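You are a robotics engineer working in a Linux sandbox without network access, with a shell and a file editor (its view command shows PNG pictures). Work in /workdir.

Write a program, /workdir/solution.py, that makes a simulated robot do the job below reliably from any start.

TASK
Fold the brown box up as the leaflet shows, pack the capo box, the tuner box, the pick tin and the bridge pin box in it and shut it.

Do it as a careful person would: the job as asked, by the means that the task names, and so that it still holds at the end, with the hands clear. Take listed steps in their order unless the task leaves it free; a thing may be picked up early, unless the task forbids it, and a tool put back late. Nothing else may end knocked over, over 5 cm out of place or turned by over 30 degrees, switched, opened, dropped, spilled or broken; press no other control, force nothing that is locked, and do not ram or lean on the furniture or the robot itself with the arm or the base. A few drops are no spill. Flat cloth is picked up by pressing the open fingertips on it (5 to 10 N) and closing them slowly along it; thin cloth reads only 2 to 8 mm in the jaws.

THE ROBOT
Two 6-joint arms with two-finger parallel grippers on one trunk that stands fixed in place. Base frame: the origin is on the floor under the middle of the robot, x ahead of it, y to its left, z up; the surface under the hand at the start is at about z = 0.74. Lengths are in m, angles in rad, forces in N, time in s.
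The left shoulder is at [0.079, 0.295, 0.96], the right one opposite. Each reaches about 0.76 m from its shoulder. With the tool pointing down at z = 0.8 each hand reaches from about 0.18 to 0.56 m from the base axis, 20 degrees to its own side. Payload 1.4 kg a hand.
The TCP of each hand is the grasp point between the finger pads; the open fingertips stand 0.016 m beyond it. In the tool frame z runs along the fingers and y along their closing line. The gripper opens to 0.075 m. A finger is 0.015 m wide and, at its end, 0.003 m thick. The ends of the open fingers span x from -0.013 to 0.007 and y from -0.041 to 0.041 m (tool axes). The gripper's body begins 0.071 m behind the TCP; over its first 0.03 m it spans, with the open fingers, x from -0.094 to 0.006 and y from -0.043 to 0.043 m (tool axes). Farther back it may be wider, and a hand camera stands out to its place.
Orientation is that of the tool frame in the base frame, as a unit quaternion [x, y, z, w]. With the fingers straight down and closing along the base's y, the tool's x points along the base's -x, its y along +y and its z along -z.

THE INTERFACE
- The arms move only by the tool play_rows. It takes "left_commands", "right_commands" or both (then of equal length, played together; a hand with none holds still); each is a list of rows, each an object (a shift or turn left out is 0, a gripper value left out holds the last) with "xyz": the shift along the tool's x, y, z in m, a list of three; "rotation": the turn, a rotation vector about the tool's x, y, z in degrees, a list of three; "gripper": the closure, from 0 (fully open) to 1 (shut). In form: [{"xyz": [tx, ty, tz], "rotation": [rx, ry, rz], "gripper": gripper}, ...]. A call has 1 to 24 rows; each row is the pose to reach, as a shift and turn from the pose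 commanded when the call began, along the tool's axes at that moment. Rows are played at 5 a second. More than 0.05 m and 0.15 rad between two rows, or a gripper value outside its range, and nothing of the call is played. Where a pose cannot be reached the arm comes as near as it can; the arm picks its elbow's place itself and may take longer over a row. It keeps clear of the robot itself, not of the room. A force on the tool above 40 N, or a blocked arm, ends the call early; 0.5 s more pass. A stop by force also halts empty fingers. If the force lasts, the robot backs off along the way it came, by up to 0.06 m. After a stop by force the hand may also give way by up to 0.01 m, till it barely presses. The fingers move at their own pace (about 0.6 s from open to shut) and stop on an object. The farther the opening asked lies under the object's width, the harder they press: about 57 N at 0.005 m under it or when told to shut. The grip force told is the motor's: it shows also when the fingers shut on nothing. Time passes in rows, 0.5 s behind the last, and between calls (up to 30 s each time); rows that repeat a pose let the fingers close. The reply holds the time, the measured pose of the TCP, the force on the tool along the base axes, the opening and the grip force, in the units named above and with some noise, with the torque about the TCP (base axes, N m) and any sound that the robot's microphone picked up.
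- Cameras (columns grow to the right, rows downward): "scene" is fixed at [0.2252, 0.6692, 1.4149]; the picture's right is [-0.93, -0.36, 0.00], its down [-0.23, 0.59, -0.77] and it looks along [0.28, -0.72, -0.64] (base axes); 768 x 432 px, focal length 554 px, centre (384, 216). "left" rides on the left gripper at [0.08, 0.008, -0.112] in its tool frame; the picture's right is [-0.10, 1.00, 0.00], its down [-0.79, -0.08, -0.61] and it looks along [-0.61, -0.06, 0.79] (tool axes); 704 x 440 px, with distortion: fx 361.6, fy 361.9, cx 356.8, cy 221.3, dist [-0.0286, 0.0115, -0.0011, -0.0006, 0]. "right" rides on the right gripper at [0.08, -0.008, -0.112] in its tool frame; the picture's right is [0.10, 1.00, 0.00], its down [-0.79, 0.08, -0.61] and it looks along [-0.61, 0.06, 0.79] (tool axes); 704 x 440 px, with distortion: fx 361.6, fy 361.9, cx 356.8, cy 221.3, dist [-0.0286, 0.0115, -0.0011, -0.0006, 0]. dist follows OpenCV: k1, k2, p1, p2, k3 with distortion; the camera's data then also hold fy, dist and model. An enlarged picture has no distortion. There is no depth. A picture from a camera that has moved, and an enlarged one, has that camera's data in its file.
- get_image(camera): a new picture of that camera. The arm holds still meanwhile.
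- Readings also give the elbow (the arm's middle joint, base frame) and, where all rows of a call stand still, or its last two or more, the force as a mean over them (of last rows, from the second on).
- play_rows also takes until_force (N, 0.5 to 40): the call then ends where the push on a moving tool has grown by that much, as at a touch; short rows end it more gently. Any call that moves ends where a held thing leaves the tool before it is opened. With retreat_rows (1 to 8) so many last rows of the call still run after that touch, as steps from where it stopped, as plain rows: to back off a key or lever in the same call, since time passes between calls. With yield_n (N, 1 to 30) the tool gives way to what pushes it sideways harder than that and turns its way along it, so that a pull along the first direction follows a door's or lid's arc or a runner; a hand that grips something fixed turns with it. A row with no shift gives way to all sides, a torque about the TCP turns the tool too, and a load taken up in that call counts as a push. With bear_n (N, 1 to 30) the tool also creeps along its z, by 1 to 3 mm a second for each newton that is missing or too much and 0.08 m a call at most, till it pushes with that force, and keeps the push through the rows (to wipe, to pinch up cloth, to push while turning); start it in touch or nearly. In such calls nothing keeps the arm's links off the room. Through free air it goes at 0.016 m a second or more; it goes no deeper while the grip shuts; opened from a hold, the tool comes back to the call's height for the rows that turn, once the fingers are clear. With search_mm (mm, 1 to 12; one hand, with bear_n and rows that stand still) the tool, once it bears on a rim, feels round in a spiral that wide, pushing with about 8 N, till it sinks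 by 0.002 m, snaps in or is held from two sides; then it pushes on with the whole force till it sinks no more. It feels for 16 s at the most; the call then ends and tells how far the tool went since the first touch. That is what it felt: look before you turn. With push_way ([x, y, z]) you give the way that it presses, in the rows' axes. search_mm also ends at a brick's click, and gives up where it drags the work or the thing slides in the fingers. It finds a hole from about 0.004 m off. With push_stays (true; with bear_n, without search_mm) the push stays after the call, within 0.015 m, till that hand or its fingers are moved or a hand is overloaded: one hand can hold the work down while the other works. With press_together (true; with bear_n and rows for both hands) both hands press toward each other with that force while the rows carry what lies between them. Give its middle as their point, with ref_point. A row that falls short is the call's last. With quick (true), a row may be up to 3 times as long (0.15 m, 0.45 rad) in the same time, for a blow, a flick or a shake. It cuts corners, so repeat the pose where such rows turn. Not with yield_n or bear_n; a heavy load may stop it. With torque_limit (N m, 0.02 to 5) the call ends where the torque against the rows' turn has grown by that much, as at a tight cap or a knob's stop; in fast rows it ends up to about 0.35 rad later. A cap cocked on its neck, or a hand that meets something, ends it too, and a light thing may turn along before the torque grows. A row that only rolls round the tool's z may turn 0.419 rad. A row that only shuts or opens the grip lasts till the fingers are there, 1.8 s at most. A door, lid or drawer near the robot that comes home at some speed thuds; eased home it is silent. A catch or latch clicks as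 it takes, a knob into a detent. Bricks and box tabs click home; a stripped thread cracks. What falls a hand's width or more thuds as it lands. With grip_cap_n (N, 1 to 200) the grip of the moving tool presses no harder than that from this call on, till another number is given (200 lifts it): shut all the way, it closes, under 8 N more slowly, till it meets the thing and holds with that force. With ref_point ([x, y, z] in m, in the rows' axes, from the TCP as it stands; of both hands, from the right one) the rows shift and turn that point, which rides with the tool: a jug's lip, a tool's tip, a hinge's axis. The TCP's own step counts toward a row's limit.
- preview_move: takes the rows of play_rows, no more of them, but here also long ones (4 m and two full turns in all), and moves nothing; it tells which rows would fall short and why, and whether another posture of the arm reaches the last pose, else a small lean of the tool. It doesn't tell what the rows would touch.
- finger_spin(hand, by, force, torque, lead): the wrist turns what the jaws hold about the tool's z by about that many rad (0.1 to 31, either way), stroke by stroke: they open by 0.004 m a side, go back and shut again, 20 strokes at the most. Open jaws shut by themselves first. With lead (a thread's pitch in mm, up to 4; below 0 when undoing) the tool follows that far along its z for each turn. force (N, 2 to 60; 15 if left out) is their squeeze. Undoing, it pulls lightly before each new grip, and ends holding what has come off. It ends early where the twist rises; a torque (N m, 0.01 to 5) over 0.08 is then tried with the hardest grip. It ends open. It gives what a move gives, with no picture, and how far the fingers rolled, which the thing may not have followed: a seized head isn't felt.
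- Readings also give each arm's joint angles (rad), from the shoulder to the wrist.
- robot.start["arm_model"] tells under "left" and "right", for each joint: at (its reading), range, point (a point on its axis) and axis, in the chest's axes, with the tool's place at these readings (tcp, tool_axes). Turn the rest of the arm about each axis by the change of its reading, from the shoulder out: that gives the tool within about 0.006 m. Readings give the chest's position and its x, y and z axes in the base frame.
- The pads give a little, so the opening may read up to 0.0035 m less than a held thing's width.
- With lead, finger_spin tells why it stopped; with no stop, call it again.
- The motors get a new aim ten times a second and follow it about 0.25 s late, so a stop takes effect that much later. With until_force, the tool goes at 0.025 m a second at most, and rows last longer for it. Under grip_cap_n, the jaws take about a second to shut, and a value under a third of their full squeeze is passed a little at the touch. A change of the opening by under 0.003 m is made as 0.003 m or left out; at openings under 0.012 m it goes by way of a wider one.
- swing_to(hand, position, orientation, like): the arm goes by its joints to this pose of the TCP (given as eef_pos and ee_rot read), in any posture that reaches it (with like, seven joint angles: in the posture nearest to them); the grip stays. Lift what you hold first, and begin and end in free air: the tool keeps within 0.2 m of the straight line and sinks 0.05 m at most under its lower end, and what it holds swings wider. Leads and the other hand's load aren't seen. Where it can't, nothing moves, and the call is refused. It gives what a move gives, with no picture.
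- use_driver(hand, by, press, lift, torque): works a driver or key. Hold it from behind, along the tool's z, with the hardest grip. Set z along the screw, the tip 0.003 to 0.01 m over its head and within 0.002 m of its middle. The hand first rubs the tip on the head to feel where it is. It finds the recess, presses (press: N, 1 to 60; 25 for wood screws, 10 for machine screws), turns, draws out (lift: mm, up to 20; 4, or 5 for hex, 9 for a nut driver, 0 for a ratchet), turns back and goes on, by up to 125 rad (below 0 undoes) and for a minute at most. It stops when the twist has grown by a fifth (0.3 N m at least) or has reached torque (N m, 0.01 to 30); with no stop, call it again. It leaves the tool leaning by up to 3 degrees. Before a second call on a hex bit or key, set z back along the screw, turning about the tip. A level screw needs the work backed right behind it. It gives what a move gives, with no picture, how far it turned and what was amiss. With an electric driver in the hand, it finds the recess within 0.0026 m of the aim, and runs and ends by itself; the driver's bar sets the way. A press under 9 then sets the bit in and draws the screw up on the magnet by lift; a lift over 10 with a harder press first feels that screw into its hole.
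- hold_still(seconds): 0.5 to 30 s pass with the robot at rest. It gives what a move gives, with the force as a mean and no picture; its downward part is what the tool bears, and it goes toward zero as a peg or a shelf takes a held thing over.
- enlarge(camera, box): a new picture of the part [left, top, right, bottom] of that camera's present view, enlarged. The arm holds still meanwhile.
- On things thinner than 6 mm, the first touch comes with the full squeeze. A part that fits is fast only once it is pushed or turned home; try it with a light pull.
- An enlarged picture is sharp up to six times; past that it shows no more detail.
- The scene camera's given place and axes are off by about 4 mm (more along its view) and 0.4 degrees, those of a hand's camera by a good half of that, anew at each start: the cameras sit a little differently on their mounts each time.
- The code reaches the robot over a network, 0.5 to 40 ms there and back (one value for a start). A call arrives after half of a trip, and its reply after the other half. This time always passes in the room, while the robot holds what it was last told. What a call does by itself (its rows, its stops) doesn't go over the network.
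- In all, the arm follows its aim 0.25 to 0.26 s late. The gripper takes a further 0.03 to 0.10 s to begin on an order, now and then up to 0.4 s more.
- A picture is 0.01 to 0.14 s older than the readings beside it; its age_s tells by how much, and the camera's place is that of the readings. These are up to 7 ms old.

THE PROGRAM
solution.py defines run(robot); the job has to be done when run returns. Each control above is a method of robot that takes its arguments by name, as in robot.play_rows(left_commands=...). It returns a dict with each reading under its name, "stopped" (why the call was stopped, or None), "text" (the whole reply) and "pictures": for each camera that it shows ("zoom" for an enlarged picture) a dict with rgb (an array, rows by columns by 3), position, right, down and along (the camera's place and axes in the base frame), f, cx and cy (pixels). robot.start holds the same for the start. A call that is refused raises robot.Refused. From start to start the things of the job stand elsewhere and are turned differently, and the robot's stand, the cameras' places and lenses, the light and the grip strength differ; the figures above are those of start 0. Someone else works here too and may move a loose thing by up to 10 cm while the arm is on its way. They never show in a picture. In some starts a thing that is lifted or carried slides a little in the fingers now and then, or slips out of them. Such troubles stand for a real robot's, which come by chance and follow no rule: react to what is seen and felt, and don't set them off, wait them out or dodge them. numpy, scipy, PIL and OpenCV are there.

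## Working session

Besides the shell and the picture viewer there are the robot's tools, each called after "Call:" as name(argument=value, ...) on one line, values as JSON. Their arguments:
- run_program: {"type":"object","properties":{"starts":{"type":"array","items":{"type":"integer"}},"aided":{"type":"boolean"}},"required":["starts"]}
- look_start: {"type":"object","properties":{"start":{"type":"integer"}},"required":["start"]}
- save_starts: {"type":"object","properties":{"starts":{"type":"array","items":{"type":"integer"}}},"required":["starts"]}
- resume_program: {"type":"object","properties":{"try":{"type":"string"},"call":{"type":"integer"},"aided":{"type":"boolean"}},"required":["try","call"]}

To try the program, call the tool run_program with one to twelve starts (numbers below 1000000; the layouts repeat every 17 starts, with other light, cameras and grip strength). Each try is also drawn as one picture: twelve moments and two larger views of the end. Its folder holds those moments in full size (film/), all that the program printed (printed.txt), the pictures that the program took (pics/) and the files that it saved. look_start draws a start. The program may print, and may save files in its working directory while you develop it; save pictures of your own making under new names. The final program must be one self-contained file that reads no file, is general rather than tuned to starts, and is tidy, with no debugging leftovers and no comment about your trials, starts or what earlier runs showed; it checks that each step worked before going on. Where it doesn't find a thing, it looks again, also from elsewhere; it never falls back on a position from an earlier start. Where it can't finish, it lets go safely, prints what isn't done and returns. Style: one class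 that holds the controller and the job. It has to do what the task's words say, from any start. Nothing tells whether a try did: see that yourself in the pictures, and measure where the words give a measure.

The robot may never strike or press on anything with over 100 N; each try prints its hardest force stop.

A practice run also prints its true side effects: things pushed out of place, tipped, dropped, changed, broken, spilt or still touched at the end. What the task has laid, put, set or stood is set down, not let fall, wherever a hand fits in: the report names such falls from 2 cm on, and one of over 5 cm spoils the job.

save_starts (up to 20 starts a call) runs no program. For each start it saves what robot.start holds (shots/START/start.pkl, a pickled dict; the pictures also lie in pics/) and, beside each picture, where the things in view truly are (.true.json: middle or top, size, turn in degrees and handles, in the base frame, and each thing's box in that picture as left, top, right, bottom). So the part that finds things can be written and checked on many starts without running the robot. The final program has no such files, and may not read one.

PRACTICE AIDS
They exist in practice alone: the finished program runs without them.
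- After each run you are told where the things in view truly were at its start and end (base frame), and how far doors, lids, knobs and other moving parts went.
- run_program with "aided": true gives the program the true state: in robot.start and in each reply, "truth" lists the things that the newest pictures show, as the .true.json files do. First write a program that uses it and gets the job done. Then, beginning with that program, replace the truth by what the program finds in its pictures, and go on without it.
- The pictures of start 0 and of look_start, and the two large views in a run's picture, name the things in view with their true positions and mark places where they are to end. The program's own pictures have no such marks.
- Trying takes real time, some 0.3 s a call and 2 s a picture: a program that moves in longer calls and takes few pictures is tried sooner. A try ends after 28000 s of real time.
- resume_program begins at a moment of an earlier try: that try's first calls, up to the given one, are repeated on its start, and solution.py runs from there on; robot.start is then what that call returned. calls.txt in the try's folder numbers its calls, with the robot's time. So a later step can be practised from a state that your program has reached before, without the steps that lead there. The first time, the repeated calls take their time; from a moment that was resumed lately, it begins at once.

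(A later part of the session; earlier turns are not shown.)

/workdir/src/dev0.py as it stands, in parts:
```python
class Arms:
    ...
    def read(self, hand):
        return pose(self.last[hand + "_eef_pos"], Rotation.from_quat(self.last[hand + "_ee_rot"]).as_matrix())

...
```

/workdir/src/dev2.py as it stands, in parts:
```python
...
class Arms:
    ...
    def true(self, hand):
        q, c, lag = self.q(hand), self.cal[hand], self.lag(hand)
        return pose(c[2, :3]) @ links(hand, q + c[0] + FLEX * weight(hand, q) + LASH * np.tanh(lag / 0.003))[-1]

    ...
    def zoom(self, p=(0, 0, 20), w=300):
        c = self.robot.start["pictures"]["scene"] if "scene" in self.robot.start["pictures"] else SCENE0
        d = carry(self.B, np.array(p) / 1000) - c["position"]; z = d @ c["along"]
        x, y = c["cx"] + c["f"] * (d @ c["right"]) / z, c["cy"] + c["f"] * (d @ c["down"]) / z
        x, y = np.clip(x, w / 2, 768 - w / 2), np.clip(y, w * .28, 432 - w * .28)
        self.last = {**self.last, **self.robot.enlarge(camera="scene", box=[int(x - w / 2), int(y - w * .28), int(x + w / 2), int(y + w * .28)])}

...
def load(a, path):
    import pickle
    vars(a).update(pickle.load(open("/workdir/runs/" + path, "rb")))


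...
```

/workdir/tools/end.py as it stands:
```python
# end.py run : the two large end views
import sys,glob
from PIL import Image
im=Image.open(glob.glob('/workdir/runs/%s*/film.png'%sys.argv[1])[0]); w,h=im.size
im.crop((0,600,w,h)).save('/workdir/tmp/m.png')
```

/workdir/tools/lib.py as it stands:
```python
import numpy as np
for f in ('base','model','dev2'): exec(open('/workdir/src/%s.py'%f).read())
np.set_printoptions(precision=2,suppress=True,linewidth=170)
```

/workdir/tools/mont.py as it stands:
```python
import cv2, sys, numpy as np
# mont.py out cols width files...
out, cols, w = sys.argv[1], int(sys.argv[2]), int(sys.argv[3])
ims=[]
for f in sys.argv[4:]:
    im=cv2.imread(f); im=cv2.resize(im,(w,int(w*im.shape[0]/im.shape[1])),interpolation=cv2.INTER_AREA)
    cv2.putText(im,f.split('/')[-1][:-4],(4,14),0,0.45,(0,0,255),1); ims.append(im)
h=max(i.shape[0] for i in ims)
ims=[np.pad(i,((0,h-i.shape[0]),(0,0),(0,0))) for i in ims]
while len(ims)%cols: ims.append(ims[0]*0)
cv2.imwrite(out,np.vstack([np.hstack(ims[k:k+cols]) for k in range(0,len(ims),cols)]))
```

Call:
resume_program(try="062_start0", call=165, aided=true)

```text
start 0: the program ran to its end; ended at 386 s after 30 calls; force stops 0; side effects: none; picture: runs/063_start0/film.png
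truly, at the start (base frame, m): brown box middle [0.412, 0.05, 0.741], turned -84.0 degrees; capo box middle [0.492, 0.26, 0.749], turned -39.0 degrees; brown box inside top [0.414, 0.05, 0.743], turned -84.0 degrees; tuner box middle [0.325, -0.184, 0.749], turned -121.0 degrees; pick tin middle [0.646, 0.278, 0.748], turned -124.0 degrees; bridge pin box middle [0.654, -0.116, 0.748], turned 15.0 degrees; brown box left front ear middle [0.306, 0.148, 0.741], turned to -0.0 degrees (shut 90.0, open 0.0); brown box left side middle [0.4, 0.159, 0.741], turned to 0.0 degrees (shut 90.0, open 0.0); brown box left back ear middle [0.491, 0.169, 0.741], turned to 0.0 degrees (shut 90.0, open 0.0); brown box front wall middle [0.321, 0.04, 0.741], turned to -0.0 degrees (shut 90.0, open 0.0); patch lead middle [0.353, -0.4, 0.743]; power lead middle [0.353, -0.488, 0.743]; brown box wall top middle [0.295, 0.037, 0.741], turned to -0.0 degrees (shut 90.0, open 0.0); brown box inner wall middle [0.27, 0.034, 0.741], turned to 0.0 degrees (shut 90.0, open 0.0); power lead middle [0.353, -0.312, 0.743]; brown box back wall middle [0.503, 0.06, 0.741], turned to -0.0 degrees (shut 90.0, open 0.0)
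truly, at the end (base frame, m): brown box middle [0.394, 0.01, 0.741], turned -86.0 degrees; capo box middle [0.492, 0.26, 0.749], turned -39.0 degrees; brown box inside top [0.395, 0.011, 0.743], turned -86.0 degrees; tuner box middle [0.325, -0.184, 0.749], turned -121.0 degrees; pick tin middle [0.646, 0.278, 0.748], turned -124.0 degrees; bridge pin box middle [0.654, -0.116, 0.748], turned 15.0 degrees; brown box wall top middle [0.328, 0.006, 0.787], turned to 74.5 degrees (shut 90.0, open 0.0); brown box lid middle [0.401, 0.011, 0.784], turned to 94.8 degrees (shut 90.0, open 0.0); brown box inner wall middle [0.332, 0.006, 0.766], turned to 104.2 degrees (shut 90.0, open 0.0); brown box lid flap middle [0.336, 0.006, 0.763], turned to 84.8 degrees (shut 90.0, open 0.0); brown box front wall middle [0.325, 0.006, 0.764], turned to 89.6 degrees (shut 90.0, open 0.0); brown box left front ear middle [0.324, 0.064, 0.764], turned to 89.6 degrees (shut 90.0, open 0.0); brown box back wall middle [0.464, 0.015, 0.764], turned to 87.3 degrees (shut 90.0, open 0.0); brown box left lid wing middle [0.393, 0.093, 0.767], turned to 89.3 degrees (shut 90.0, open 0.0); brown box left back ear middle [0.455, 0.076, 0.764], turned to 89.4 degrees (shut 90.0, open 0.0); brown box left side middle [0.388, 0.097, 0.764], turned to 89.7 degrees (shut 90.0, open 0.0)
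truly, parts that move: brown box left front ear turns from 90 (shut) to 0 (open) degrees: -0 at the start, -0 to 90 on the way, 89.6 at the end; brown box left side turns from 90 (shut) to 0 (open) degrees: 0 at the start, 0 to 89.7 on the way, 89.7 at the end; brown box left back ear turns from 90 (shut) to 0 (open) degrees: 0 at the start, 0 to 92.8 on the way, 89.4 at the end; brown box front wall turns from 90 (shut) to 0 (open) degrees: -0 at the start, -0 to 90.5 on the way, 89.6 at the end; brown box wall top turns from 90 (shut) to 0 (open) degrees: -0 at the start, -0 to 79.8 on the way, 74.5 at the end; brown box inner wall turns from 90 (shut) to 0 (open) degrees: 0 at the start, 0 to 104.3 on the way, 104.2 at the end; brown box back wall turns from 90 (shut) to 0 (open) degrees: -0 at the start, -0 to 90.6 on the way, 87.3 at the end; brown box right lid wing turns from 90 (shut) to 0 (open) degrees: 0.1 at the start, -1.1 to 163.4 on the way, 93.7 at the end
4  3.1 -1.3] F [-3.3, 0.2, -0.4]
b 90 l 62 t=362 box [0.406, 0.02, 0.742] -93.0 tilt 1 bw=91 fw=90 iw=104 l=64 lbe=90 lf=50 lfe=90 llw=90 rbe=90 wt=75
 l tip [ 44.1 -12.5  53.3] err [-3.1  2.1 -6.6] lag [ 1.2 -0.9  1.8  4.3 -1.7  0.7] F [7.2, -0.2, -0.7]
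 r tip [-73.9  -1.6  35.1] err [-0.2 -1.6 -1.2] lag [-1.  -0.7 -0.8 -3.2  3.2 -1.2] F [-4.3, -0.8, -0.6]
hooked t=367 box [0.405, 0.021, 0.741] -92.0 tilt 0 bw=90 fw=90 iw=104 l=64 lbe=90 lf=50 llw=90 ls=89 rbe=90 wt=74
 l tip [ 46.3 -11.5  53.3] err [-1.   3.  -6.5] lag [ 0.2 -0.8  0.1  0.1  0.7  0.2] F [-0.6, -0.2, -1.3]
saved a at t=366.6
l 62 k 70 t=368 box [0.403, 0.019, 0.742] -92.0 tilt 0 bw=87 fw=90 iw=104 l=70 lbe=89 lf=55 lfe=90 llw=90 rbe=89 wt=74
 r tip [-66.7  -0.9  92.1] err [-3.3 -0.9  0.5] lag [-0.6  1.1  0.9 -1.9 -0.  -0.6] F [-2.5, 0.2, 1.3]
l 62 k 90 t=369 box [0.403, 0.018, 0.742] -90.0 tilt 0 bw=84 fw=90 iw=104 l=73 lbe=89 lf=79 lfe=90 llw=90 rbe=89 wt=74
 r tip [-61.   -3.3  84.6] err [-3.1 -3.3 -0.9] lag [-1.2  1.  -0.5 -3.   1.  -1.1] F [-4.5, -2.1, 2.8]
l 62 k 108 t=370 box [0.404, 0.017, 0.741] -89.0 tilt 0 bw=84 fw=90 iw=104 l=72 lbe=89 lf=108 lfe=90 llw=90 rbe=89 wt=74
 r tip [-51.1  -5.4  82.1] err [ 0.1 -5.4  0.3] lag [-1.5  0.7 -1.2 -4.8  2.4 -1.7] F [-7.3, -2.7, 3.2]
l 71 k 104 t=371 box [0.401, 0.017, 0.741] -88.0 tilt 0 bw=85 fw=90 iw=104 l=75 lbe=89 lf=121 lfe=90 llw=90 rbe=89 wt=74
 r tip [-50.9  -2.7  66.9] err [ 6.1 -2.7  4. ] lag [-0.7  0.3  0.3 -4.5  3.  -0.4] F [-3.8, -1.0, 1.3]
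l 79 k 98 t=372 box [0.397, 0.015, 0.741] -87.0 tilt 0 bw=86 fw=90 iw=104 l=80 lbe=89 lf=126 lfe=90 llw=90 rbe=89 wt=74
 r tip [-52.5  -3.5  49.7] err [ 8.1 -3.5  4. ] lag [-0.2  0.3  0.2 -3.9  2.8 -0.3] F [-2.8, -1.2, 0.6]
let go t=374 box [0.398, 0.016, 0.741] -88.0 tilt 0 bw=86 fw=90 iw=104 l=80 lbe=89 lf=91 lfe=90 llw=90 rbe=89 wt=74
pressed t=376 box [0.394, 0.01, 0.741] -86.0 tilt 0 bw=90 fw=90 iw=104 l=93 lbe=93 lf=87 lfe=90 llw=89 rbe=90 wt=75
 r tip [-48.6 -10.3  44.1] err [ -5.6 -10.3  -6.5] lag [ 0.1  2.   1.5  0.5 -1.2  0.8] F [0.1, -0.7, 6.9]
pressed t=378 box [0.394, 0.01, 0.741] -86.0 tilt 0 bw=90 fw=90 iw=104 l=93 lbe=93 lf=87 lfe=90 llw=89 rbe=90 wt=75
 r tip [-50.1  -9.5  43.9] err [-7.1 -9.5 -6.7] lag [-0.1  2.9  2.2  4.1 -2.4  0.8] F [-0.4, -0.1, 7.2]
off t=381 box [0.394, 0.01, 0.741] -86.0 tilt 0 bw=87 fw=90 iw=104 l=95 lbe=89 lf=85 lfe=90 llw=89 ls=90 wt=74
later t=386 box [0.394, 0.01, 0.741] -86.0 tilt 0 bw=87 fw=90 iw=104 l=95 lbe=89 lf=85 lfe=90 llw=89 ls=90 wt=74
```

```bash
cd /workdir; head -22 runs/063_start0/printed.txt | cut -c1-140; python3 tools/end.py 063
```

```text
front held t=334 box [0.395, 0.029, 0.741] -89.0 tilt 0 fw=90 iw=103 l=42 lbe=85 lf=-1 lfe=90 llw=90 rbe=88 rs=92 wt=78
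tuck held t=338 box [0.395, 0.029, 0.741] -89.0 tilt 0 fw=90 iw=103 l=42 lfe=90 llw=90 ls=89 rbe=88 rs=92 wt=77
    gap 0.0021 56.5
turned t=341 box [0.411, 0.026, 0.744] -91.0 tilt 2 fw=90 iw=104 l=49 lbe=84 lf=98 lfe=90 llw=90 rbe=88 rs=92 wt=77
 l tip [145.6  38.8 148.8] err [-4.  -9.2  5.9] lag [-0.7  0.5 -1.4 -7.4  1.7 -2.5] F [-4.0, -0.6, 1.2]
let go t=344 box [0.411, 0.026, 0.743] -91.0 tilt 1 fw=90 iw=104 l=42 lf=50 lfe=90 llw=90 ls=89 rbe=88 rs=92 wt=76
free t=349 box [0.407, 0.026, 0.741] -91.0 tilt 0 fw=90 iw=104 lbe=85 lf=50 lfe=90 llw=90 rbe=88 rlw=94 rs=92 wt=75
stop t=354 box [0.407, 0.026, 0.741] -90.0 tilt 0 fw=90 iw=104 lbe=85 lf=50 lfe=90 llw=90 ls=89 rbe=88 rs=92 wt=75
  !! out of reach left -0.008
behind t=356 box [0.407, 0.025, 0.741] -91.0 tilt 0 bw=44 fw=90 iw=104 l=42 lbe=85 lf=50 lfe=90 llw=90 rlw=94 wt=75
leaning t=358 box [0.406, 0.026, 0.741] -90.0 tilt 0 bw=65 fw=90 iw=104 l=46 lbe=87 lf=50 lfe=90 llw=90 rbe=89 wt=75
 l tip [82.2 10.6 70.3] err [6.9 2.4 0.3] lag [ 0.5 -1.4  1.4 -0.3  0.4  1.1] F [5.7, 0.1, -1.0]
 r tip [-73.5  -2.5  35.4] err [ 0.2 -2.5 -0.9] lag [-0.2  0.9  0.5  0.2  0.8  0.3] F [-0.6, 0.1, 1.5]
b 75 l 48 t=360 box [0.406, 0.019, 0.741] -93.0 tilt 0 bw=77 fw=90 iw=104 l=43 lbe=88 lfe=90 llw=90 rbe=89 rlw=94 wt=75
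 l tip [ 72.1 -17.7  62.6] err [-0.9  1.7 -1.1] lag [ 0.5  1.2  0.7  1.4 -0.2 -0.2] F [1.4, 0.4, 1.9]
 r tip [-74.2  -2.   35.4] err [-0.5 -2.  -0.9] lag [-0.2 -0.5 -0.4 -1.9  1.  -0.8] F [-0.4, 0.1, -0.2]
b 90 l 44 t=361 box [0.406, 0.02, 0.743] -93.0 tilt 1 bw=91 fw=90 iw=104 l=47 lbe=90 lf=50 lfe=90 llw=90 rbe=90 wt=75
 l tip [ 52.5 -15.3  57. ] err [-2.6  2.5 -7.8] lag [ 1.2 -1.   1.5  4.6 -1.7  0.6] F [7.7, 0.1, -1.3]
 r tip [-73.9  -1.6  35.1] err [-0.2 -1.6 -1.2] lag [-0.9 -0.5 -0.8 -3.4  3.1 -1.3] F [-3.3, 0.2, -0.4]
b 90 l 62 t=362 box [0.406, 0.02, 0.742] -93.0 tilt 1 bw=91 fw=90 iw=104 l=64 lbe=90 lf=50 lfe=90 llw=90 rbe=90 wt=75
 l tip [ 44.1 -12.5  53.3] err [-3.1  2.1 -6.6] lag [ 1.2 -0.9  1.8  4.3 -1.7  0.7] F [7.2, -0.2, -0.7]
 r tip [-73.9  -1.6  35.1] err [-0.2 -1.6 -1.2] lag [-1.  -0.7 -0.8 -3.2  3.2 -1.2] F [-4.3, -0.8, -0.6]
```

View /workdir/tmp/m.png

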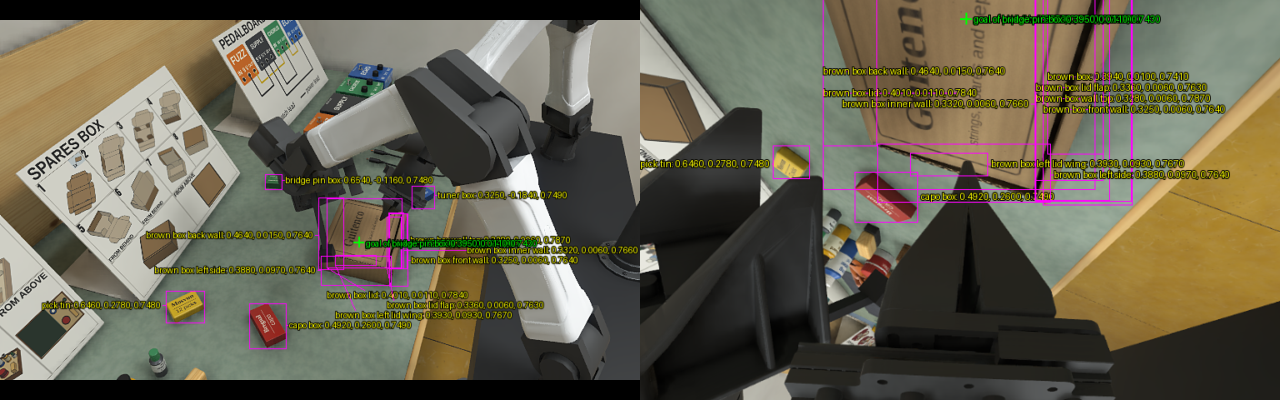

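```bash
cd /workdir; grep -c ">>" runs/063_start0/printed.txt; cat tools/flatfit.py tools/cal0.py tools/top.py; cat tools/calfit2.py | head -60
```

```text
0
import sys; sys.path.insert(0,'/workdir/src'); sys.path.insert(0,'/workdir/tools')
from base import *
from top import proj
from scipy.optimize import least_squares
from scipy.ndimage import map_coordinates
half=[(-162.3,0),(-162.3,29),(-165.2,31),(-165.2,63),(-162.3,64.5),(-162.3,79.7),(-121,82.6),None,(-123.3,88.7),(-123.3,118.2),(-103.5,128.1),(-65.7,128.1),(-65.7,130),(65.7,130),(65.7,128.1),(97.3,128.1),(117.1,118.2),(117.1,88.7),None,(119.7,81.8),(121.4,87.5),(126,94.1),(134.3,101.9),(145.7,109.7),(159.2,116.9),(219.2,116.9),(233,81.8),(240,81.8),(240,76.1),(276,63.8),(276,0)]
def samples():
    P=[];N=[]
    for s in (1,-1):
        segs=[(a,b) for a,b in zip(half[:-1],half[1:]) if a and b]
        segs+=[((-64.3,64.7),(-64.3,28.7)),((-59.8,28.7),(-59.8,64.7))]
        for a,b in segs:
            a=np.array(a,float);b=np.array(b,float);L=np.linalg.norm(b-a)
            if L<7: continue
            n=max(1,int(L/4)); d=(b-a)/L
            for k in range(n):
                p=a+d*(2+(L-4)*(k+.5)/n); P.append((p[0],s*p[1],2.8)); N.append((-d[1],s*d[0],0))
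    return np.array(P)/1000,np.array(N)
P,N=samples()
def camT(c): 
    u,_,v=np.linalg.svd(np.column_stack([c['right'],c['down'],c['along']])); return pose(c['position'],u@v)
def pr(c,T,X):
    return proj(dict(c,position=T[:3,3],right=T[:3,0],down=T[:3,1],along=T[:3,2]),X)
def nudge(T,x): return T@pose(x[:3],Rotation.from_rotvec(x[3:6]).as_matrix())
def fit(c,B,T=None,draw=None,P=P,N=N,ranges=[45,35,25,15,8,5,3,3]):
    im=c['rgb'].astype(np.float32); S=cv2.GaussianBlur(im[...,0]-im[...,2],(0,0),0.8); V=cv2.GaussianBlur(im.mean(2),(0,0),1)
    T=camT(c) if T is None else T
    X=carry(B,P); X2=carry(B,P+N*0.001)
    H,W=S.shape
    for it,rng in enumerate(ranges):
        q=pr(c,T,X); n=pr(c,T,X2)-q
        tt=pr(c,T,carry(B,P+np.cross(N,(0,0,1))*0.001))-q; tt/=np.linalg.norm(tt,axis=1)[:,None]
        nn=np.stack([-tt[:,1],tt[:,0]],1); nn*=np.sign((nn*n).sum(1))[:,None]
        ks=np.arange(-rng-1,rng+1.01,.5)
        g=q[:,None]+ks[None,:,None]*nn[:,None]
        pf=map_coordinates(S,[g[...,1],g[...,0]],order=1,mode='nearest')
        gr=pf[:,:-4]-pf[:,4:]
        ks2=ks[2:-2]
        j=np.argmax(gr*np.exp(-.5*(ks2/rng)**2),1); i=np.arange(len(j)); jj=np.clip(j,1,len(ks2)-2)
        a,b,cc=gr[i,jj-1],gr[i,jj],gr[i,jj+1]
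        off=ks2[jj]+.5*np.clip(.5*(a-cc)/np.minimum(a-2*b+cc,-1e-6),-1,1)
        m=q+off[:,None]*nn
        o=m+nn*8
        ok=(b>12)&(m[:,0]>5)&(m[:,0]<W-5)&(m[:,1]>5)&(m[:,1]<H-5)&(map_coordinates(V,[o[:,1],o[:,0]],order=1,mode='nearest')>75)&(carry(inv(T),X)[:,2]>0.03)
        f=lambda x:np.r_[((pr(c,nudge(T,x),X[ok])-m[ok])*nn[ok]).sum(1),x[:3]*30*rng/5,x[3:]*5*rng/5]
        r=least_squares(f,np.zeros(6),loss='cauchy',f_scale=max(.5,rng/6),x_scale=[.001]*3+[.003]*3)
        T=nudge(T,r.x)
    res=r.fun[:-6]
    if draw:
        d=c['rgb'][...,::-1].copy()
        for p in pr(c,T,X): cv2.circle(d,tuple(map(int,np.clip(np.round(p),-9,9999))),1,(0,0,255),-1)
        for p in pr(c,camT(c),X)[::2]: cv2.circle(d,tuple(map(int,np.clip(np.round(p),-9,9999))),1,(255,0,0),-1)
        cv2.imwrite(draw,d)
    return T,ok,res,m,nn
if __name__=='__main__':
    import pickle
    np.set_printoptions(precision=1,suppress=True,linewidth=170)
    f=sys.argv[1]
    D=pickle.load(open(f,'rb'))
    first={}
    for i,d in enumerate(D):
        T,ok,res,m,nn=fit(d['pic'],d['B']); x=inv(camT(d['pic']))@T
        first.setdefault(d['hand'],[]).append(np.r_[x[:3,3],rotvec(x[:3,:3])])
    for i,d in enumerate(D):
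        c=d['pic']; T,ok,res,m,nn=fit(c,d['B'],T=nudge(camT(c),np.median(first[d['hand']],0)),draw='tmp/f%02d.png'%i,ranges=[20,15,8,5,3,3])
        T0=camT(c); true=T@inv(T0)@d['read']
        d.update(T=T,ok=ok,m=m,nn=nn,res=res)
        print(d['hand'],ok.sum(),'%.2f %.2f'%(np.median(abs(res)),(abs(res)<1).mean()),'tcp',(true[:3,3]-d['read'][:3,3])*1000,'rot tool',np.degrees(rotvec(d['read'][:3,:3].T@true[:3,:3])),'q',np.degrees(d['q']))
    pickle.dump(D,open(f[:-4]+'2.pkl','wb'))
import sys; sys.path.insert(0,'/workdir/src'); sys.path.insert(0,'/workdir/tools')
src=open('/workdir/tools/calfit2.py').read().split("for use,sc in")[0]
exec(src)
use=['off','mount','base']
sg['base']=[.005]*3+[1e-6]*3; sg['mount']=[.0015]*3+[.004]*3
LAG=np.radians([-.17,-.06,-.02,-.05,-.04,-.03]); FLEX=np.radians([0,.1,0.05,.5,.4,0])
for d in D: d['qq']=d['qq']+LAG*d['lag']+FLEX*d['g']
sig=np.r_[.0003,.0003,.005,[1e-6]*3,np.tile(np.concatenate([sg[u] for u in use]),2)]
def f(x):
    r=[x/sig*3]
    for d in D:
        B,tool,T=model(x,d,use); ok=d['ok']
        r.append(((pr(d['pic'],T,carry(B,P[ok]))-d['m'][ok])*d['nn'][ok]).sum(1)[abs(d['res'])<.6][::3])
    return np.concatenate(r)
r=least_squares(f,np.zeros(len(sig)),x_scale=sig,method='lm'); x=r.x
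print(np.sqrt(np.mean(r.fun[len(x):]**2)),x[:3]*[1000,1000,57.3])
print({h:x[6:].reshape(2,-1,6)[k].round(5).tolist() for k,h in enumerate(SIDE)})
import cv2, json, numpy as np, sys
def proj(c,P):
    d=P-np.array(c['position'])
    x=d@np.array(c['right']); y=d@np.array(c['down']); z=d@np.array(c['along'])
    x=x/z;y=y/z
    if c.get('dist') is not None:
        k1,k2,p1,p2,k3=c['dist']; r2=x*x+y*y; f=1+k1*r2+k2*r2*r2+k3*r2**3
        x,y=x*f+2*p1*x*y+p2*(r2+2*x*x), y*f+p1*(r2+2*y*y)+2*p2*x*y
    return np.stack([c['cx']+c['f']*x,c['cy']+c.get('fy',c['f'])*y],-1)
if __name__=='__main__':
    d='runs/004_start0/pics/'
    s=0.0003
    us=np.arange(-0.19,0.30,s); vs=np.arange(0.15,-0.15,-s)
    U,V=np.meshgrid(us,vs)
    a=np.radians(6.3)
    P=np.stack([0.412+U*np.cos(a)-V*np.sin(a),0.05+U*np.sin(a)+V*np.cos(a),np.full_like(U,0.743)],-1)
    out=np.zeros(U.shape+(3,),np.uint8)
    for n in ['018','019','020','021','022']:
        c=json.load(open(d+n+'_zoom.json')); im=cv2.imread(d+n+'_zoom.png')
        q=proj(c,P).astype(np.float32)
        w=cv2.remap(im,q[...,0]-.5,q[...,1]-.5,cv2.INTER_CUBIC)
        m=(q[...,0]>3)&(q[...,0]<im.shape[1]-3)&(q[...,1]>3)&(q[...,1]<im.shape[0]-3)
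        out[m]=w[m]
    for u in range(-180,300,20):
        x=int((u/1000-us[0])/s); cv2.line(out,(x,0),(x,12),(0,0,255),1); cv2.putText(out,str(u),(x-12,25),0,0.4,(0,0,255))
    for v in range(-140,150,20):
        y=int((vs[0]-v/1000)/s); cv2.line(out,(0,y),(12,y),(0,0,255),1); cv2.putText(out,str(v),(14,y+4),0,0.4,(0,0,255))
    cv2.imwrite('tmp/top.png',out)
import sys; sys.path.insert(0,'/workdir/src'); sys.path.insert(0,'/workdir/tools')
from flatfit import *
import pickle
np.set_printoptions(precision=2,suppress=True,linewidth=190)
D=[d for d in pickle.load(open(sys.argv[1],'rb')) if (abs(d['res'])<1).mean()>0.88]
exec(open('/workdir/tools/calfit.py').read().split("D=[d for")[1].split("\n",1)[1].split("def model")[0])
names=['off','mount','flex','lag','gain','base','tool']
sg=dict(off=[.05]*6,mount=[.002]*3+[.005]*3,flex=[.005]*3+[.02]*3,lag=[.01]*6,gain=[.03]*6,base=[.003]*3+[.01]*3,tool=[.003]*3+[.02]*3)
def model(x,d,use):
    k=0 if d['hand']=='left' else 1
    B=d['B']@pose((x[0],x[1],0),rot('z',np.degrees(x[2])))
    y=dict(zip(use,x[6:].reshape(2,-1,6)[k])); z=np.zeros(6)
    q=d['qq']+y['off']+y.get('flex',z)*d['g']+y.get('lag',z)*d['lag']+y.get('gain',z)*(d['qq']-np.radians([40,35,90,40,90,0]))
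    tool=links(d['hand'],q)[-1]
    b=pose((0.06,.3*SIDE[d['hand']],.9)); tool=nudge(nudge(b,y.get('base',z))@inv(b)@tool,y.get('tool',z))
    return B,tool,nudge(tool@d['mount'],y['mount'])
for use,sc in [(['off','mount','lag'],0),(['off','mount','lag','flex'],1),(['off','mount','lag','gain'],0),(['off','mount','lag','base'],0),(['off','mount','lag','gain','flex'],0),(['off','mount','lag','gain','flex','base'],1)]:
    sig=np.r_[.0003,.0003,.005,[.01 if sc else 1e-6]*3,np.tile(np.concatenate([sg[u] for u in use]),2)]
    def f(x):
        r=[x/sig*1.5]
        for d in D:
            B,tool,T=model(x,d,use); ok=d['ok']; c=dict(d['pic']); c['f']*=1+x[5]; c['fy']*=1+x[5]
            r.append(((pr(c,T,carry(B,P[ok]*(1+x[3],1+x[4],1)))-d['m'][ok])*d['nn'][ok]).sum(1)[abs(d['res'])<.6][::3])
        return np.concatenate(r)
    r=least_squares(f,np.zeros(len(sig)),x_scale=sig,method='lm'); x=r.x
    E=[]
    for d in D:
        B,tool,T=model(x,d,use); tip=carry(inv(T)@tool,(0,0,.015))
        E.append((carry(inv(B)@T,tip)-carry(inv(d['B'])@d['T'],tip))*1000)
    print(use,'rms px %.2f'%np.sqrt(np.mean(r.fun[len(x):]**2)),'tip rms',np.sqrt(np.mean(np.square(E),0)),'box',x[:6]*[1000,1000,57.3,100,100,100])
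    for k in (0,1):
        print('  ',*['%s %s'%(u,y*(np.r_[[1000]*3,[57.3]*3] if u in('mount','base','tool') else 100 if u=='gain' else 57.3)) for u,y in zip(use,x[6:].reshape(2,-1,6)[k])])
```

```bash
cd /workdir; python3 tools/mont.py tmp/m.png 3 520 shots/1/pics/000_scene.png shots/4/pics/000_scene.png shots/8/pics/000_scene.png shots/10/pics/000_scene.png shots/15/pics/000_scene.png shots/16/pics/000_scene.png; cat tmp/items.py; ls runs/006_start0 runs/006_start0/pics | head -40
```

```text
import json,glob,numpy as np
for k in range(17):
    T={}
    for f in glob.glob(f'/workdir/shots/{k}/pics/*.true.json'):
        d=json.load(open(f))
        for t in (d if isinstance(d,list) else d.get('things',d)): T[t['name']]=t
    b=T['brown box']; c=np.array(b['centre'][:2]); y=np.radians(b['yaw']+90); R=np.array([[np.cos(y),np.sin(y)],[-np.sin(y),np.cos(y)]])
    s=f"{k} {c.round(3)} {b['yaw']+90:.0f} "
    for n in T:
        if any(w in n for w in('capo','tuner','pick tin','bridge')):
            s+=f"{n[:4]} {(R@(np.array(T[n]['centre'][:2])-c)*1000).round().astype(int)} "
    print(s)
print([n for n in T])
runs/006_start0:
calls.txt
data.pkl
data2.pkl
film
film.png
pics
printed.txt
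solution.py

runs/006_start0/pics:
000_left.json
000_left.png
000_right.json
000_right.png
000_scene.json
000_scene.png
006_left.json
006_left.png
009_left.json
009_left.png
013_left.json
013_left.png
016_left.json
016_left.png
020_left.json
020_left.png
023_left.json
023_left.png
027_left.json
027_left.png
030_left.json
030_left.png
034_left.json
034_left.png
037_left.json
037_left.png
041_left.json
041_left.png
044_left.json
```

View /workdir/tmp/m.png

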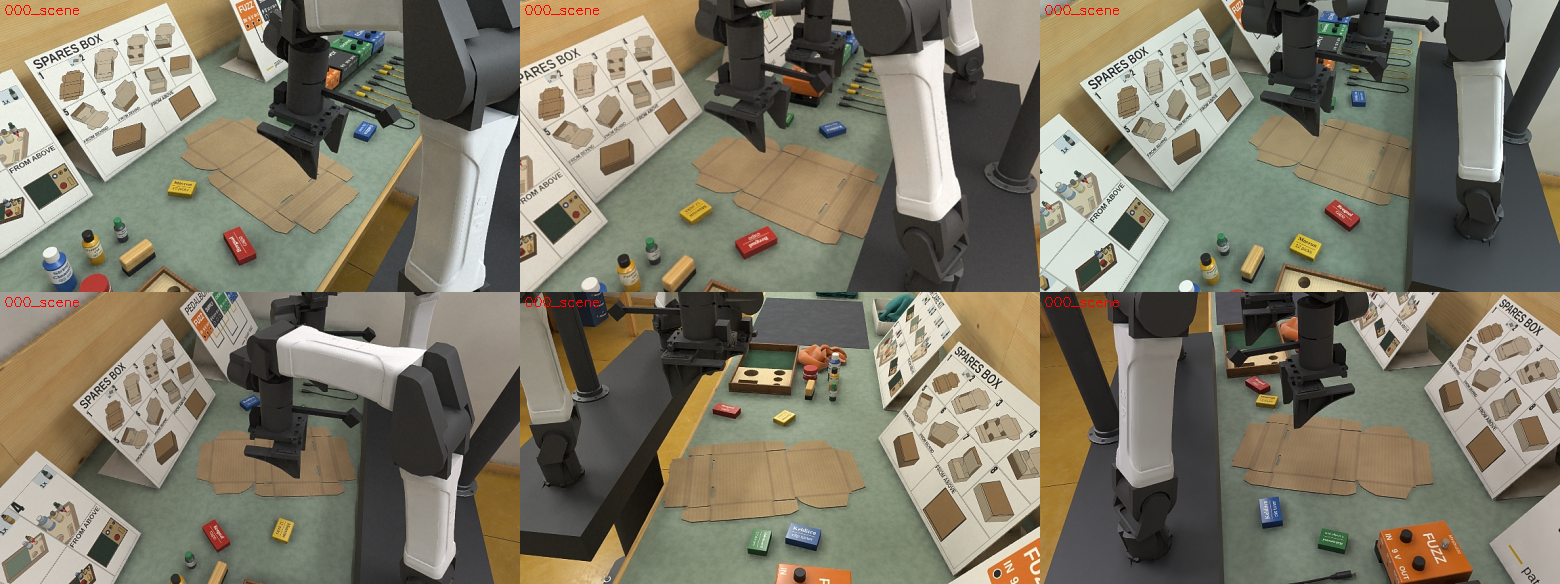

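```bash
cd /workdir; python3 tmp/items.py; cat > tmp/t.py <<'E'
import json,glob,numpy as np
for k in range(17):
    T=[]
    for f in glob.glob(f'/workdir/shots/{k}/pics/*.true.json'):
        d=json.load(open(f))
        for t in (d if isinstance(d,list) else d.get('things',d)):
            if not any(t['name']==o['name'] and t.get('centre')==o.get('centre') for o in T): T.append(t)
    b=[t for t in T if t['name']=='brown box'][0]; c=np.array(b['centre'][:2]); y=np.radians(b['yaw']+90); R=np.array([[np.cos(y),np.sin(y)],[-np.sin(y),np.cos(y)]])
    out=[]
    for t in T:
        if 'brown' in t['name'] or any(w in t['name'] for w in('capo','tuner box','pick tin','bridge')) or 'centre' not in t: continue
        p=R@(np.array(t['centre'][:2])-c)*1000
        if abs(p[1])<400 and 'lead' not in t['name'] and 'plug' not in t['name']: out.append('%s(%d,%d,h%d)'%(t['name'][:12],*p,(t['centre'][2]-.74)*2000))
    print(k,' '.join(out)[:420])
print(T[0]); print([t for t in T if 'capo' in t['name']])
E
python3 tmp/t.py
```

```text
0 [0.412 0.05 ] 6 capo [102 200] tune [-111 -224] pick [257 202] brid [ 223 -190] 
1 [0.463 0.014] -9 capo [-84 207] tune [ -50 -280] pick [120 189] brid [ 137 -184] 
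2 [0.346 0.003] 7 capo [ 20 231] tune [  89 -235] pick [176 192] brid [ 167 -237] 
3 [0.424 0.08 ] 10 capo [-114  213] tune [  -5 -233] pick [-16 196] brid [-122 -207] 
4 [0.331 0.044] -7 capo [  5 198] tune [  45 -232] pick [157 193] brid [ 180 -215] 
5 [0.425 0.002] 1 capo [ 31 190] tune [ -20 -318] pick [-183  212] brid [ -14 -205] 
6 [ 0.39  -0.003] -8 capo [-149  214] tune [ -27 -284] pick [ 39 211] brid [  79 -185] 
7 [0.432 0.007] 14 capo [  4 233] tune [-185 -201] pick [118 188] brid [  -7 -248] 
8 [0.301 0.048] -10 capo [-40 199] tune [  67 -248] pick [  0 306] brid [ 143 -191] 
9 [ 0.429 -0.022] 19 capo [-18 218] tune [  82 -205] pick [ 99 200] brid [-187 -145] 
10 [ 0.343 -0.073] 16 capo [213 243] tune [ 126 -247] pick [ 51 233] brid [ -44 -202] 
11 [ 0.366 -0.052] 10 capo [-49 213] tune [ 172 -156] pick [243 181] brid [ -71 -264] 
12 [ 0.356 -0.105] -14 capo [-129  207] tune [ 238 -167] pick [-46 242] brid [  69 -258] 
13 [ 0.42  -0.018] -3 capo [ 23 216] tune [ -43 -205] pick [-163  288] brid [ 164 -215] 
14 [ 0.381 -0.081] -5 capo [-111  179] tune [  23 -227] pick [ 58 235] brid [ 221 -176] 
15 [ 0.355 -0.131] 13 capo [-31 278] tune [ 116 -197] pick [129 226] brid [  32 -200] 
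16 [ 0.365 -0.007] -20 capo [-185  246] tune [ -44 -203] pick [-140  172] brid [  85 -250] 
['brown box', 'capo box', 'brown box inside', 'tuner box', 'pick tin', 'bridge pin box', 'brown box right side', 'brown box right front ear', 'brown box right back ear', 'brown box front wall', 'brown box back wall', 'brown box wall top', 'brown box inner wall', 'brown box left front ear', 'brown box right lid wing', 'brown box left side']
0 
1 
2 fret brush(133,299,h40)
3 
4 
5 
6 
7 fret brush(145,334,h40)
8 
9 
10 
11 
12 
13 
14 
15 
16 
{'name': 'brown box', 'centre': [0.365, -0.007, 0.741], 'size': [0.173, 0.138, 0.003], 'yaw': -110.0, 'tilt': 0, 'foot_top_z': [0.74, 0.743], 'box': [342, 196, 445, 278]}
[{'name': 'capo box', 'centre': [0.275, 0.288, 0.749], 'size': [0.072, 0.036, 0.018], 'yaw': -57.0, 'tilt': 0, 'foot_top_z': [0.74, 0.758], 'box': [303, 124, 341, 152]}]
```

```bash
cd /workdir; cat > tmp/t.py <<'E'
import pickle,sys,numpy as np,cv2
sys.path.insert(0,'tools'); from top import proj
exec(open('tools/lib.py').read())
np.set_printoptions(precision=2,suppress=True,linewidth=200)
for k in range(17):
    S=pickle.load(open(f'shots/{k}/start.pkl','rb'))
    s=f"{k:2d} chest {np.array(S['chest position'])*1000} {np.array(S['chest axes'][0])*57.3}"[:60]
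    for n,c in S['pictures'].items():
        im=cv2.GaussianBlur(c['rgb'].astype(np.float32),(0,0),1.5)+4
        a=np.log(im[...,0]/im[...,1]); b=np.log(im[...,2]/im[...,1]); v=im.mean(2)
        mat=(a<-0.06)&(a>-0.4)&(b<0.05)&(b>-0.35)&(v>50); card=(a>0.1)&(a<0.4)&(b<-0.15)&(b>-0.5)&(v>60)
        s+=' |%s mat %5.2f %5.2f %3d card %4.2f %5.2f %3d'%(n[0],np.median(a[mat]),np.median(b[mat]),np.median(v[mat]),np.median(a[card]),np.median(b[card]),np.median(v[card]))
    print(s)
print({k:(v if k!='rgb' else v.shape) for k,v in S['pictures']['left'].items()}); print([k for k in S])
E
python3 tmp/t.py 2>&1 | cut -c1-420
```

```text
 0 chest [ -0.   -0.1 960. ] [57.3   0.02  0.  ] |s mat -0.13 -0.12 120 card 0.15 -0.38 137 |r mat -0.10 -0.12 136 card 0.15 -0.27 165 |l mat -0.11 -0.13 124 card 0.14 -0.28 136
 1 chest [ -0.    0.2 959.7] [57.3   0.02  0.  ] |s mat -0.12 -0.13 137 card 0.14 -0.31 146 |r mat -0.10 -0.13 135 card 0.14 -0.28 149 |l mat -0.07 -0.16 144 card 0.17 -0.31 150
 2 chest [  0.   -0.1 959.9] [57.3   0.02  0.  ] |s mat -0.10 -0.11 100 card 0.18 -0.37 112 |r mat -0.09 -0.12 120 card 0.16 -0.27 140 |l mat -0.11 -0.12 125 card 0.13 -0.26 137
 3 chest [  0.1  -0.1 959.9] [57.3   0.02  0.  ] |s mat -0.10 -0.10 117 card 0.17 -0.33 128 |r mat -0.10 -0.11 106 card 0.16 -0.26 110 |l mat -0.12 -0.11 116 card 0.13 -0.25 125
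 4 chest [ -0.   -0.1 960. ] [57.3   0.02  0.  ] |s mat -0.07 -0.16 127 card 0.19 -0.31 138 |r mat -0.07 -0.16 126 card 0.18 -0.30 140 |l mat -0.07 -0.13 133 card 0.17 -0.28 145
 5 chest [  0.2  -0.  959.9] [57.3  0.   0. ] |s mat -0.06 -0.18  98 card 0.21 -0.34 108 |r mat -0.14 -0.12 111 card 0.12 -0.28 127 |l mat -0.18 -0.22  85 card 0.22 -0.28 129
 6 chest [ -0.1   0.1 959.8] [57.3  0.   0. ] |s mat -0.12 -0.06 127 card 0.14 -0.22 138 |r mat -0.10 -0.07 114 card 0.15 -0.23 118 |l mat -0.13 -0.06 126 card 0.13 -0.21 128
 7 chest [  0.   -0.1 960.1] [57.3  0.   0. ] |s mat -0.14 -0.07 136 card 0.13 -0.33 140 |r mat -0.12 -0.10 189 card 0.12 -0.23 202 |l mat -0.06 -0.12 139 card 0.18 -0.26 156
 8 chest [ -0.1   0.1 960.1] [57.3  0.   0. ] |s mat -0.14 -0.12 107 card 0.13 -0.38 137 |r mat -0.11 -0.13 121 card 0.15 -0.28 129 |l mat -0.06 -0.18 117 card 0.20 -0.33 123
 9 chest [  0.1  -0.1 959.9] [57.3  0.   0. ] |s mat -0.08 -0.11 127 card 0.19 -0.39 136 |r mat -0.07 -0.13 118 card 0.19 -0.26 155 |l mat -0.26 -0.24  74 card 0.23 -0.26 163
10 chest [  0.1  -0.  959.9] [57.3  0.   0. ] |s mat -0.08 -0.13 114 card 0.20 -0.39 121 |r mat -0.12 -0.11 142 card 0.14 -0.26 146 |l mat -0.12 -0.12 123 card 0.15 -0.27 120
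11 chest [  0.2   0.2 959.9] [57.3  0.   0. ] |s mat -0.07 -0.15 121 card 0.19 -0.31 137 |r mat -0.06 -0.13 128 card 0.19 -0.29 147 |l mat -0.06 -0.15 111 card 0.19 -0.31 127
12 chest [  0.2   0.  959.9] [57.3  0.   0. ] |s mat -0.19 -0.29  65 card 0.30 -0.33 117 |r mat -0.06 -0.15 102 card 0.21 -0.29 116 |l mat -0.10 -0.12 105 card 0.17 -0.27 108
13 chest [  0.    0.1 960. ] [57.3  0.   0. ] |s mat -0.12 -0.11 124 card 0.13 -0.28 138 |r mat -0.11 -0.08 149 card 0.14 -0.23 160 |l mat -0.14 -0.08 142 card 0.12 -0.25 143
14 chest [ -0.1   0.  959.8] [57.3  0.   0. ] |s mat -0.11 -0.10 101 card 0.16 -0.28 114 |r mat -0.08 -0.15 120 card 0.17 -0.30 129 |l mat -0.12 -0.11 121 card 0.15 -0.27 113
15 chest [ -0.1  -0.1 960. ] [57.3  0.   0. ] |s mat -0.08 -0.17 134 card 0.17 -0.33 139 |r mat -0.08 -0.13 127 card 0.17 -0.28 130 |l mat -0.11 -0.15 143 card 0.14 -0.31 141
16 chest [  0.1   0.  959.8] [57.3  0.   0. ] |s mat -0.07 -0.12 115 card 0.19 -0.28 119 |r mat -0.07 -0.12 129 card 0.19 -0.28 140 |l mat -0.07 -0.12 124 card 0.19 -0.27 128
{'position': array([0.17, 0.11, 1.12]), 'right': array([ 0.11,  0.99, -0.01]), 'down': array([ 0.79, -0.08,  0.61]), 'along': array([ 0.6 , -0.08, -0.79]), 'f': 361.6, 'cx': 356.8, 'cy': 221.3, 'fy': 361.9, 'dist': array([-0.03,  0.01, -0.  , -0.  ,  0.  ]), 'model': 'radial', 'age_s': 0.037, 'rgb': (440, 704, 3)}
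['stopped', 'text', 'time', 'left_eef_pos', 'left_ee_rot', 'left_force', 'left_torque', 'left_finger_gap', 'left_gripper_force', 'left_joint angles', 'left_elbow', 'right_eef_pos', 'right_ee_rot', 'right_force', 'right_torque', 'right_finger_gap', 'right_gripper_force', 'right_joint angles', 'right_elbow', 'chest position', 'chest axes', 'pictures', 'arm_model']
```

```bash
cd /workdir; ls runs/063_start0/pics | tail -5; python3 - <<'E'
import cv2,numpy as np,glob
f=sorted(glob.glob('runs/006_start0/pics/*left.png'))[3]
im=cv2.imread(f); 
g=cv2.GaussianBlur(im.astype(np.float32),(0,0),.7)+4
a=np.log(g[...,2]/g[...,1]); 
A=cv2.cvtColor(np.clip(128+a*400,0,255).astype(np.uint8),cv2.COLOR_GRAY2BGR)
z=cv2.imread(sorted(glob.glob('runs/062_start0/pics/*zoom.png'))[-1]); z=cv2.resize(z,(782,440))
cv2.imwrite('tmp/m.png',np.vstack([np.hstack([im,A]),np.hstack([z,cv2.resize(im[60:170,100:256],(626,440),interpolation=cv2.INTER_CUBIC)])]))
E
```

```text
245_zoom.json
245_zoom.png
```

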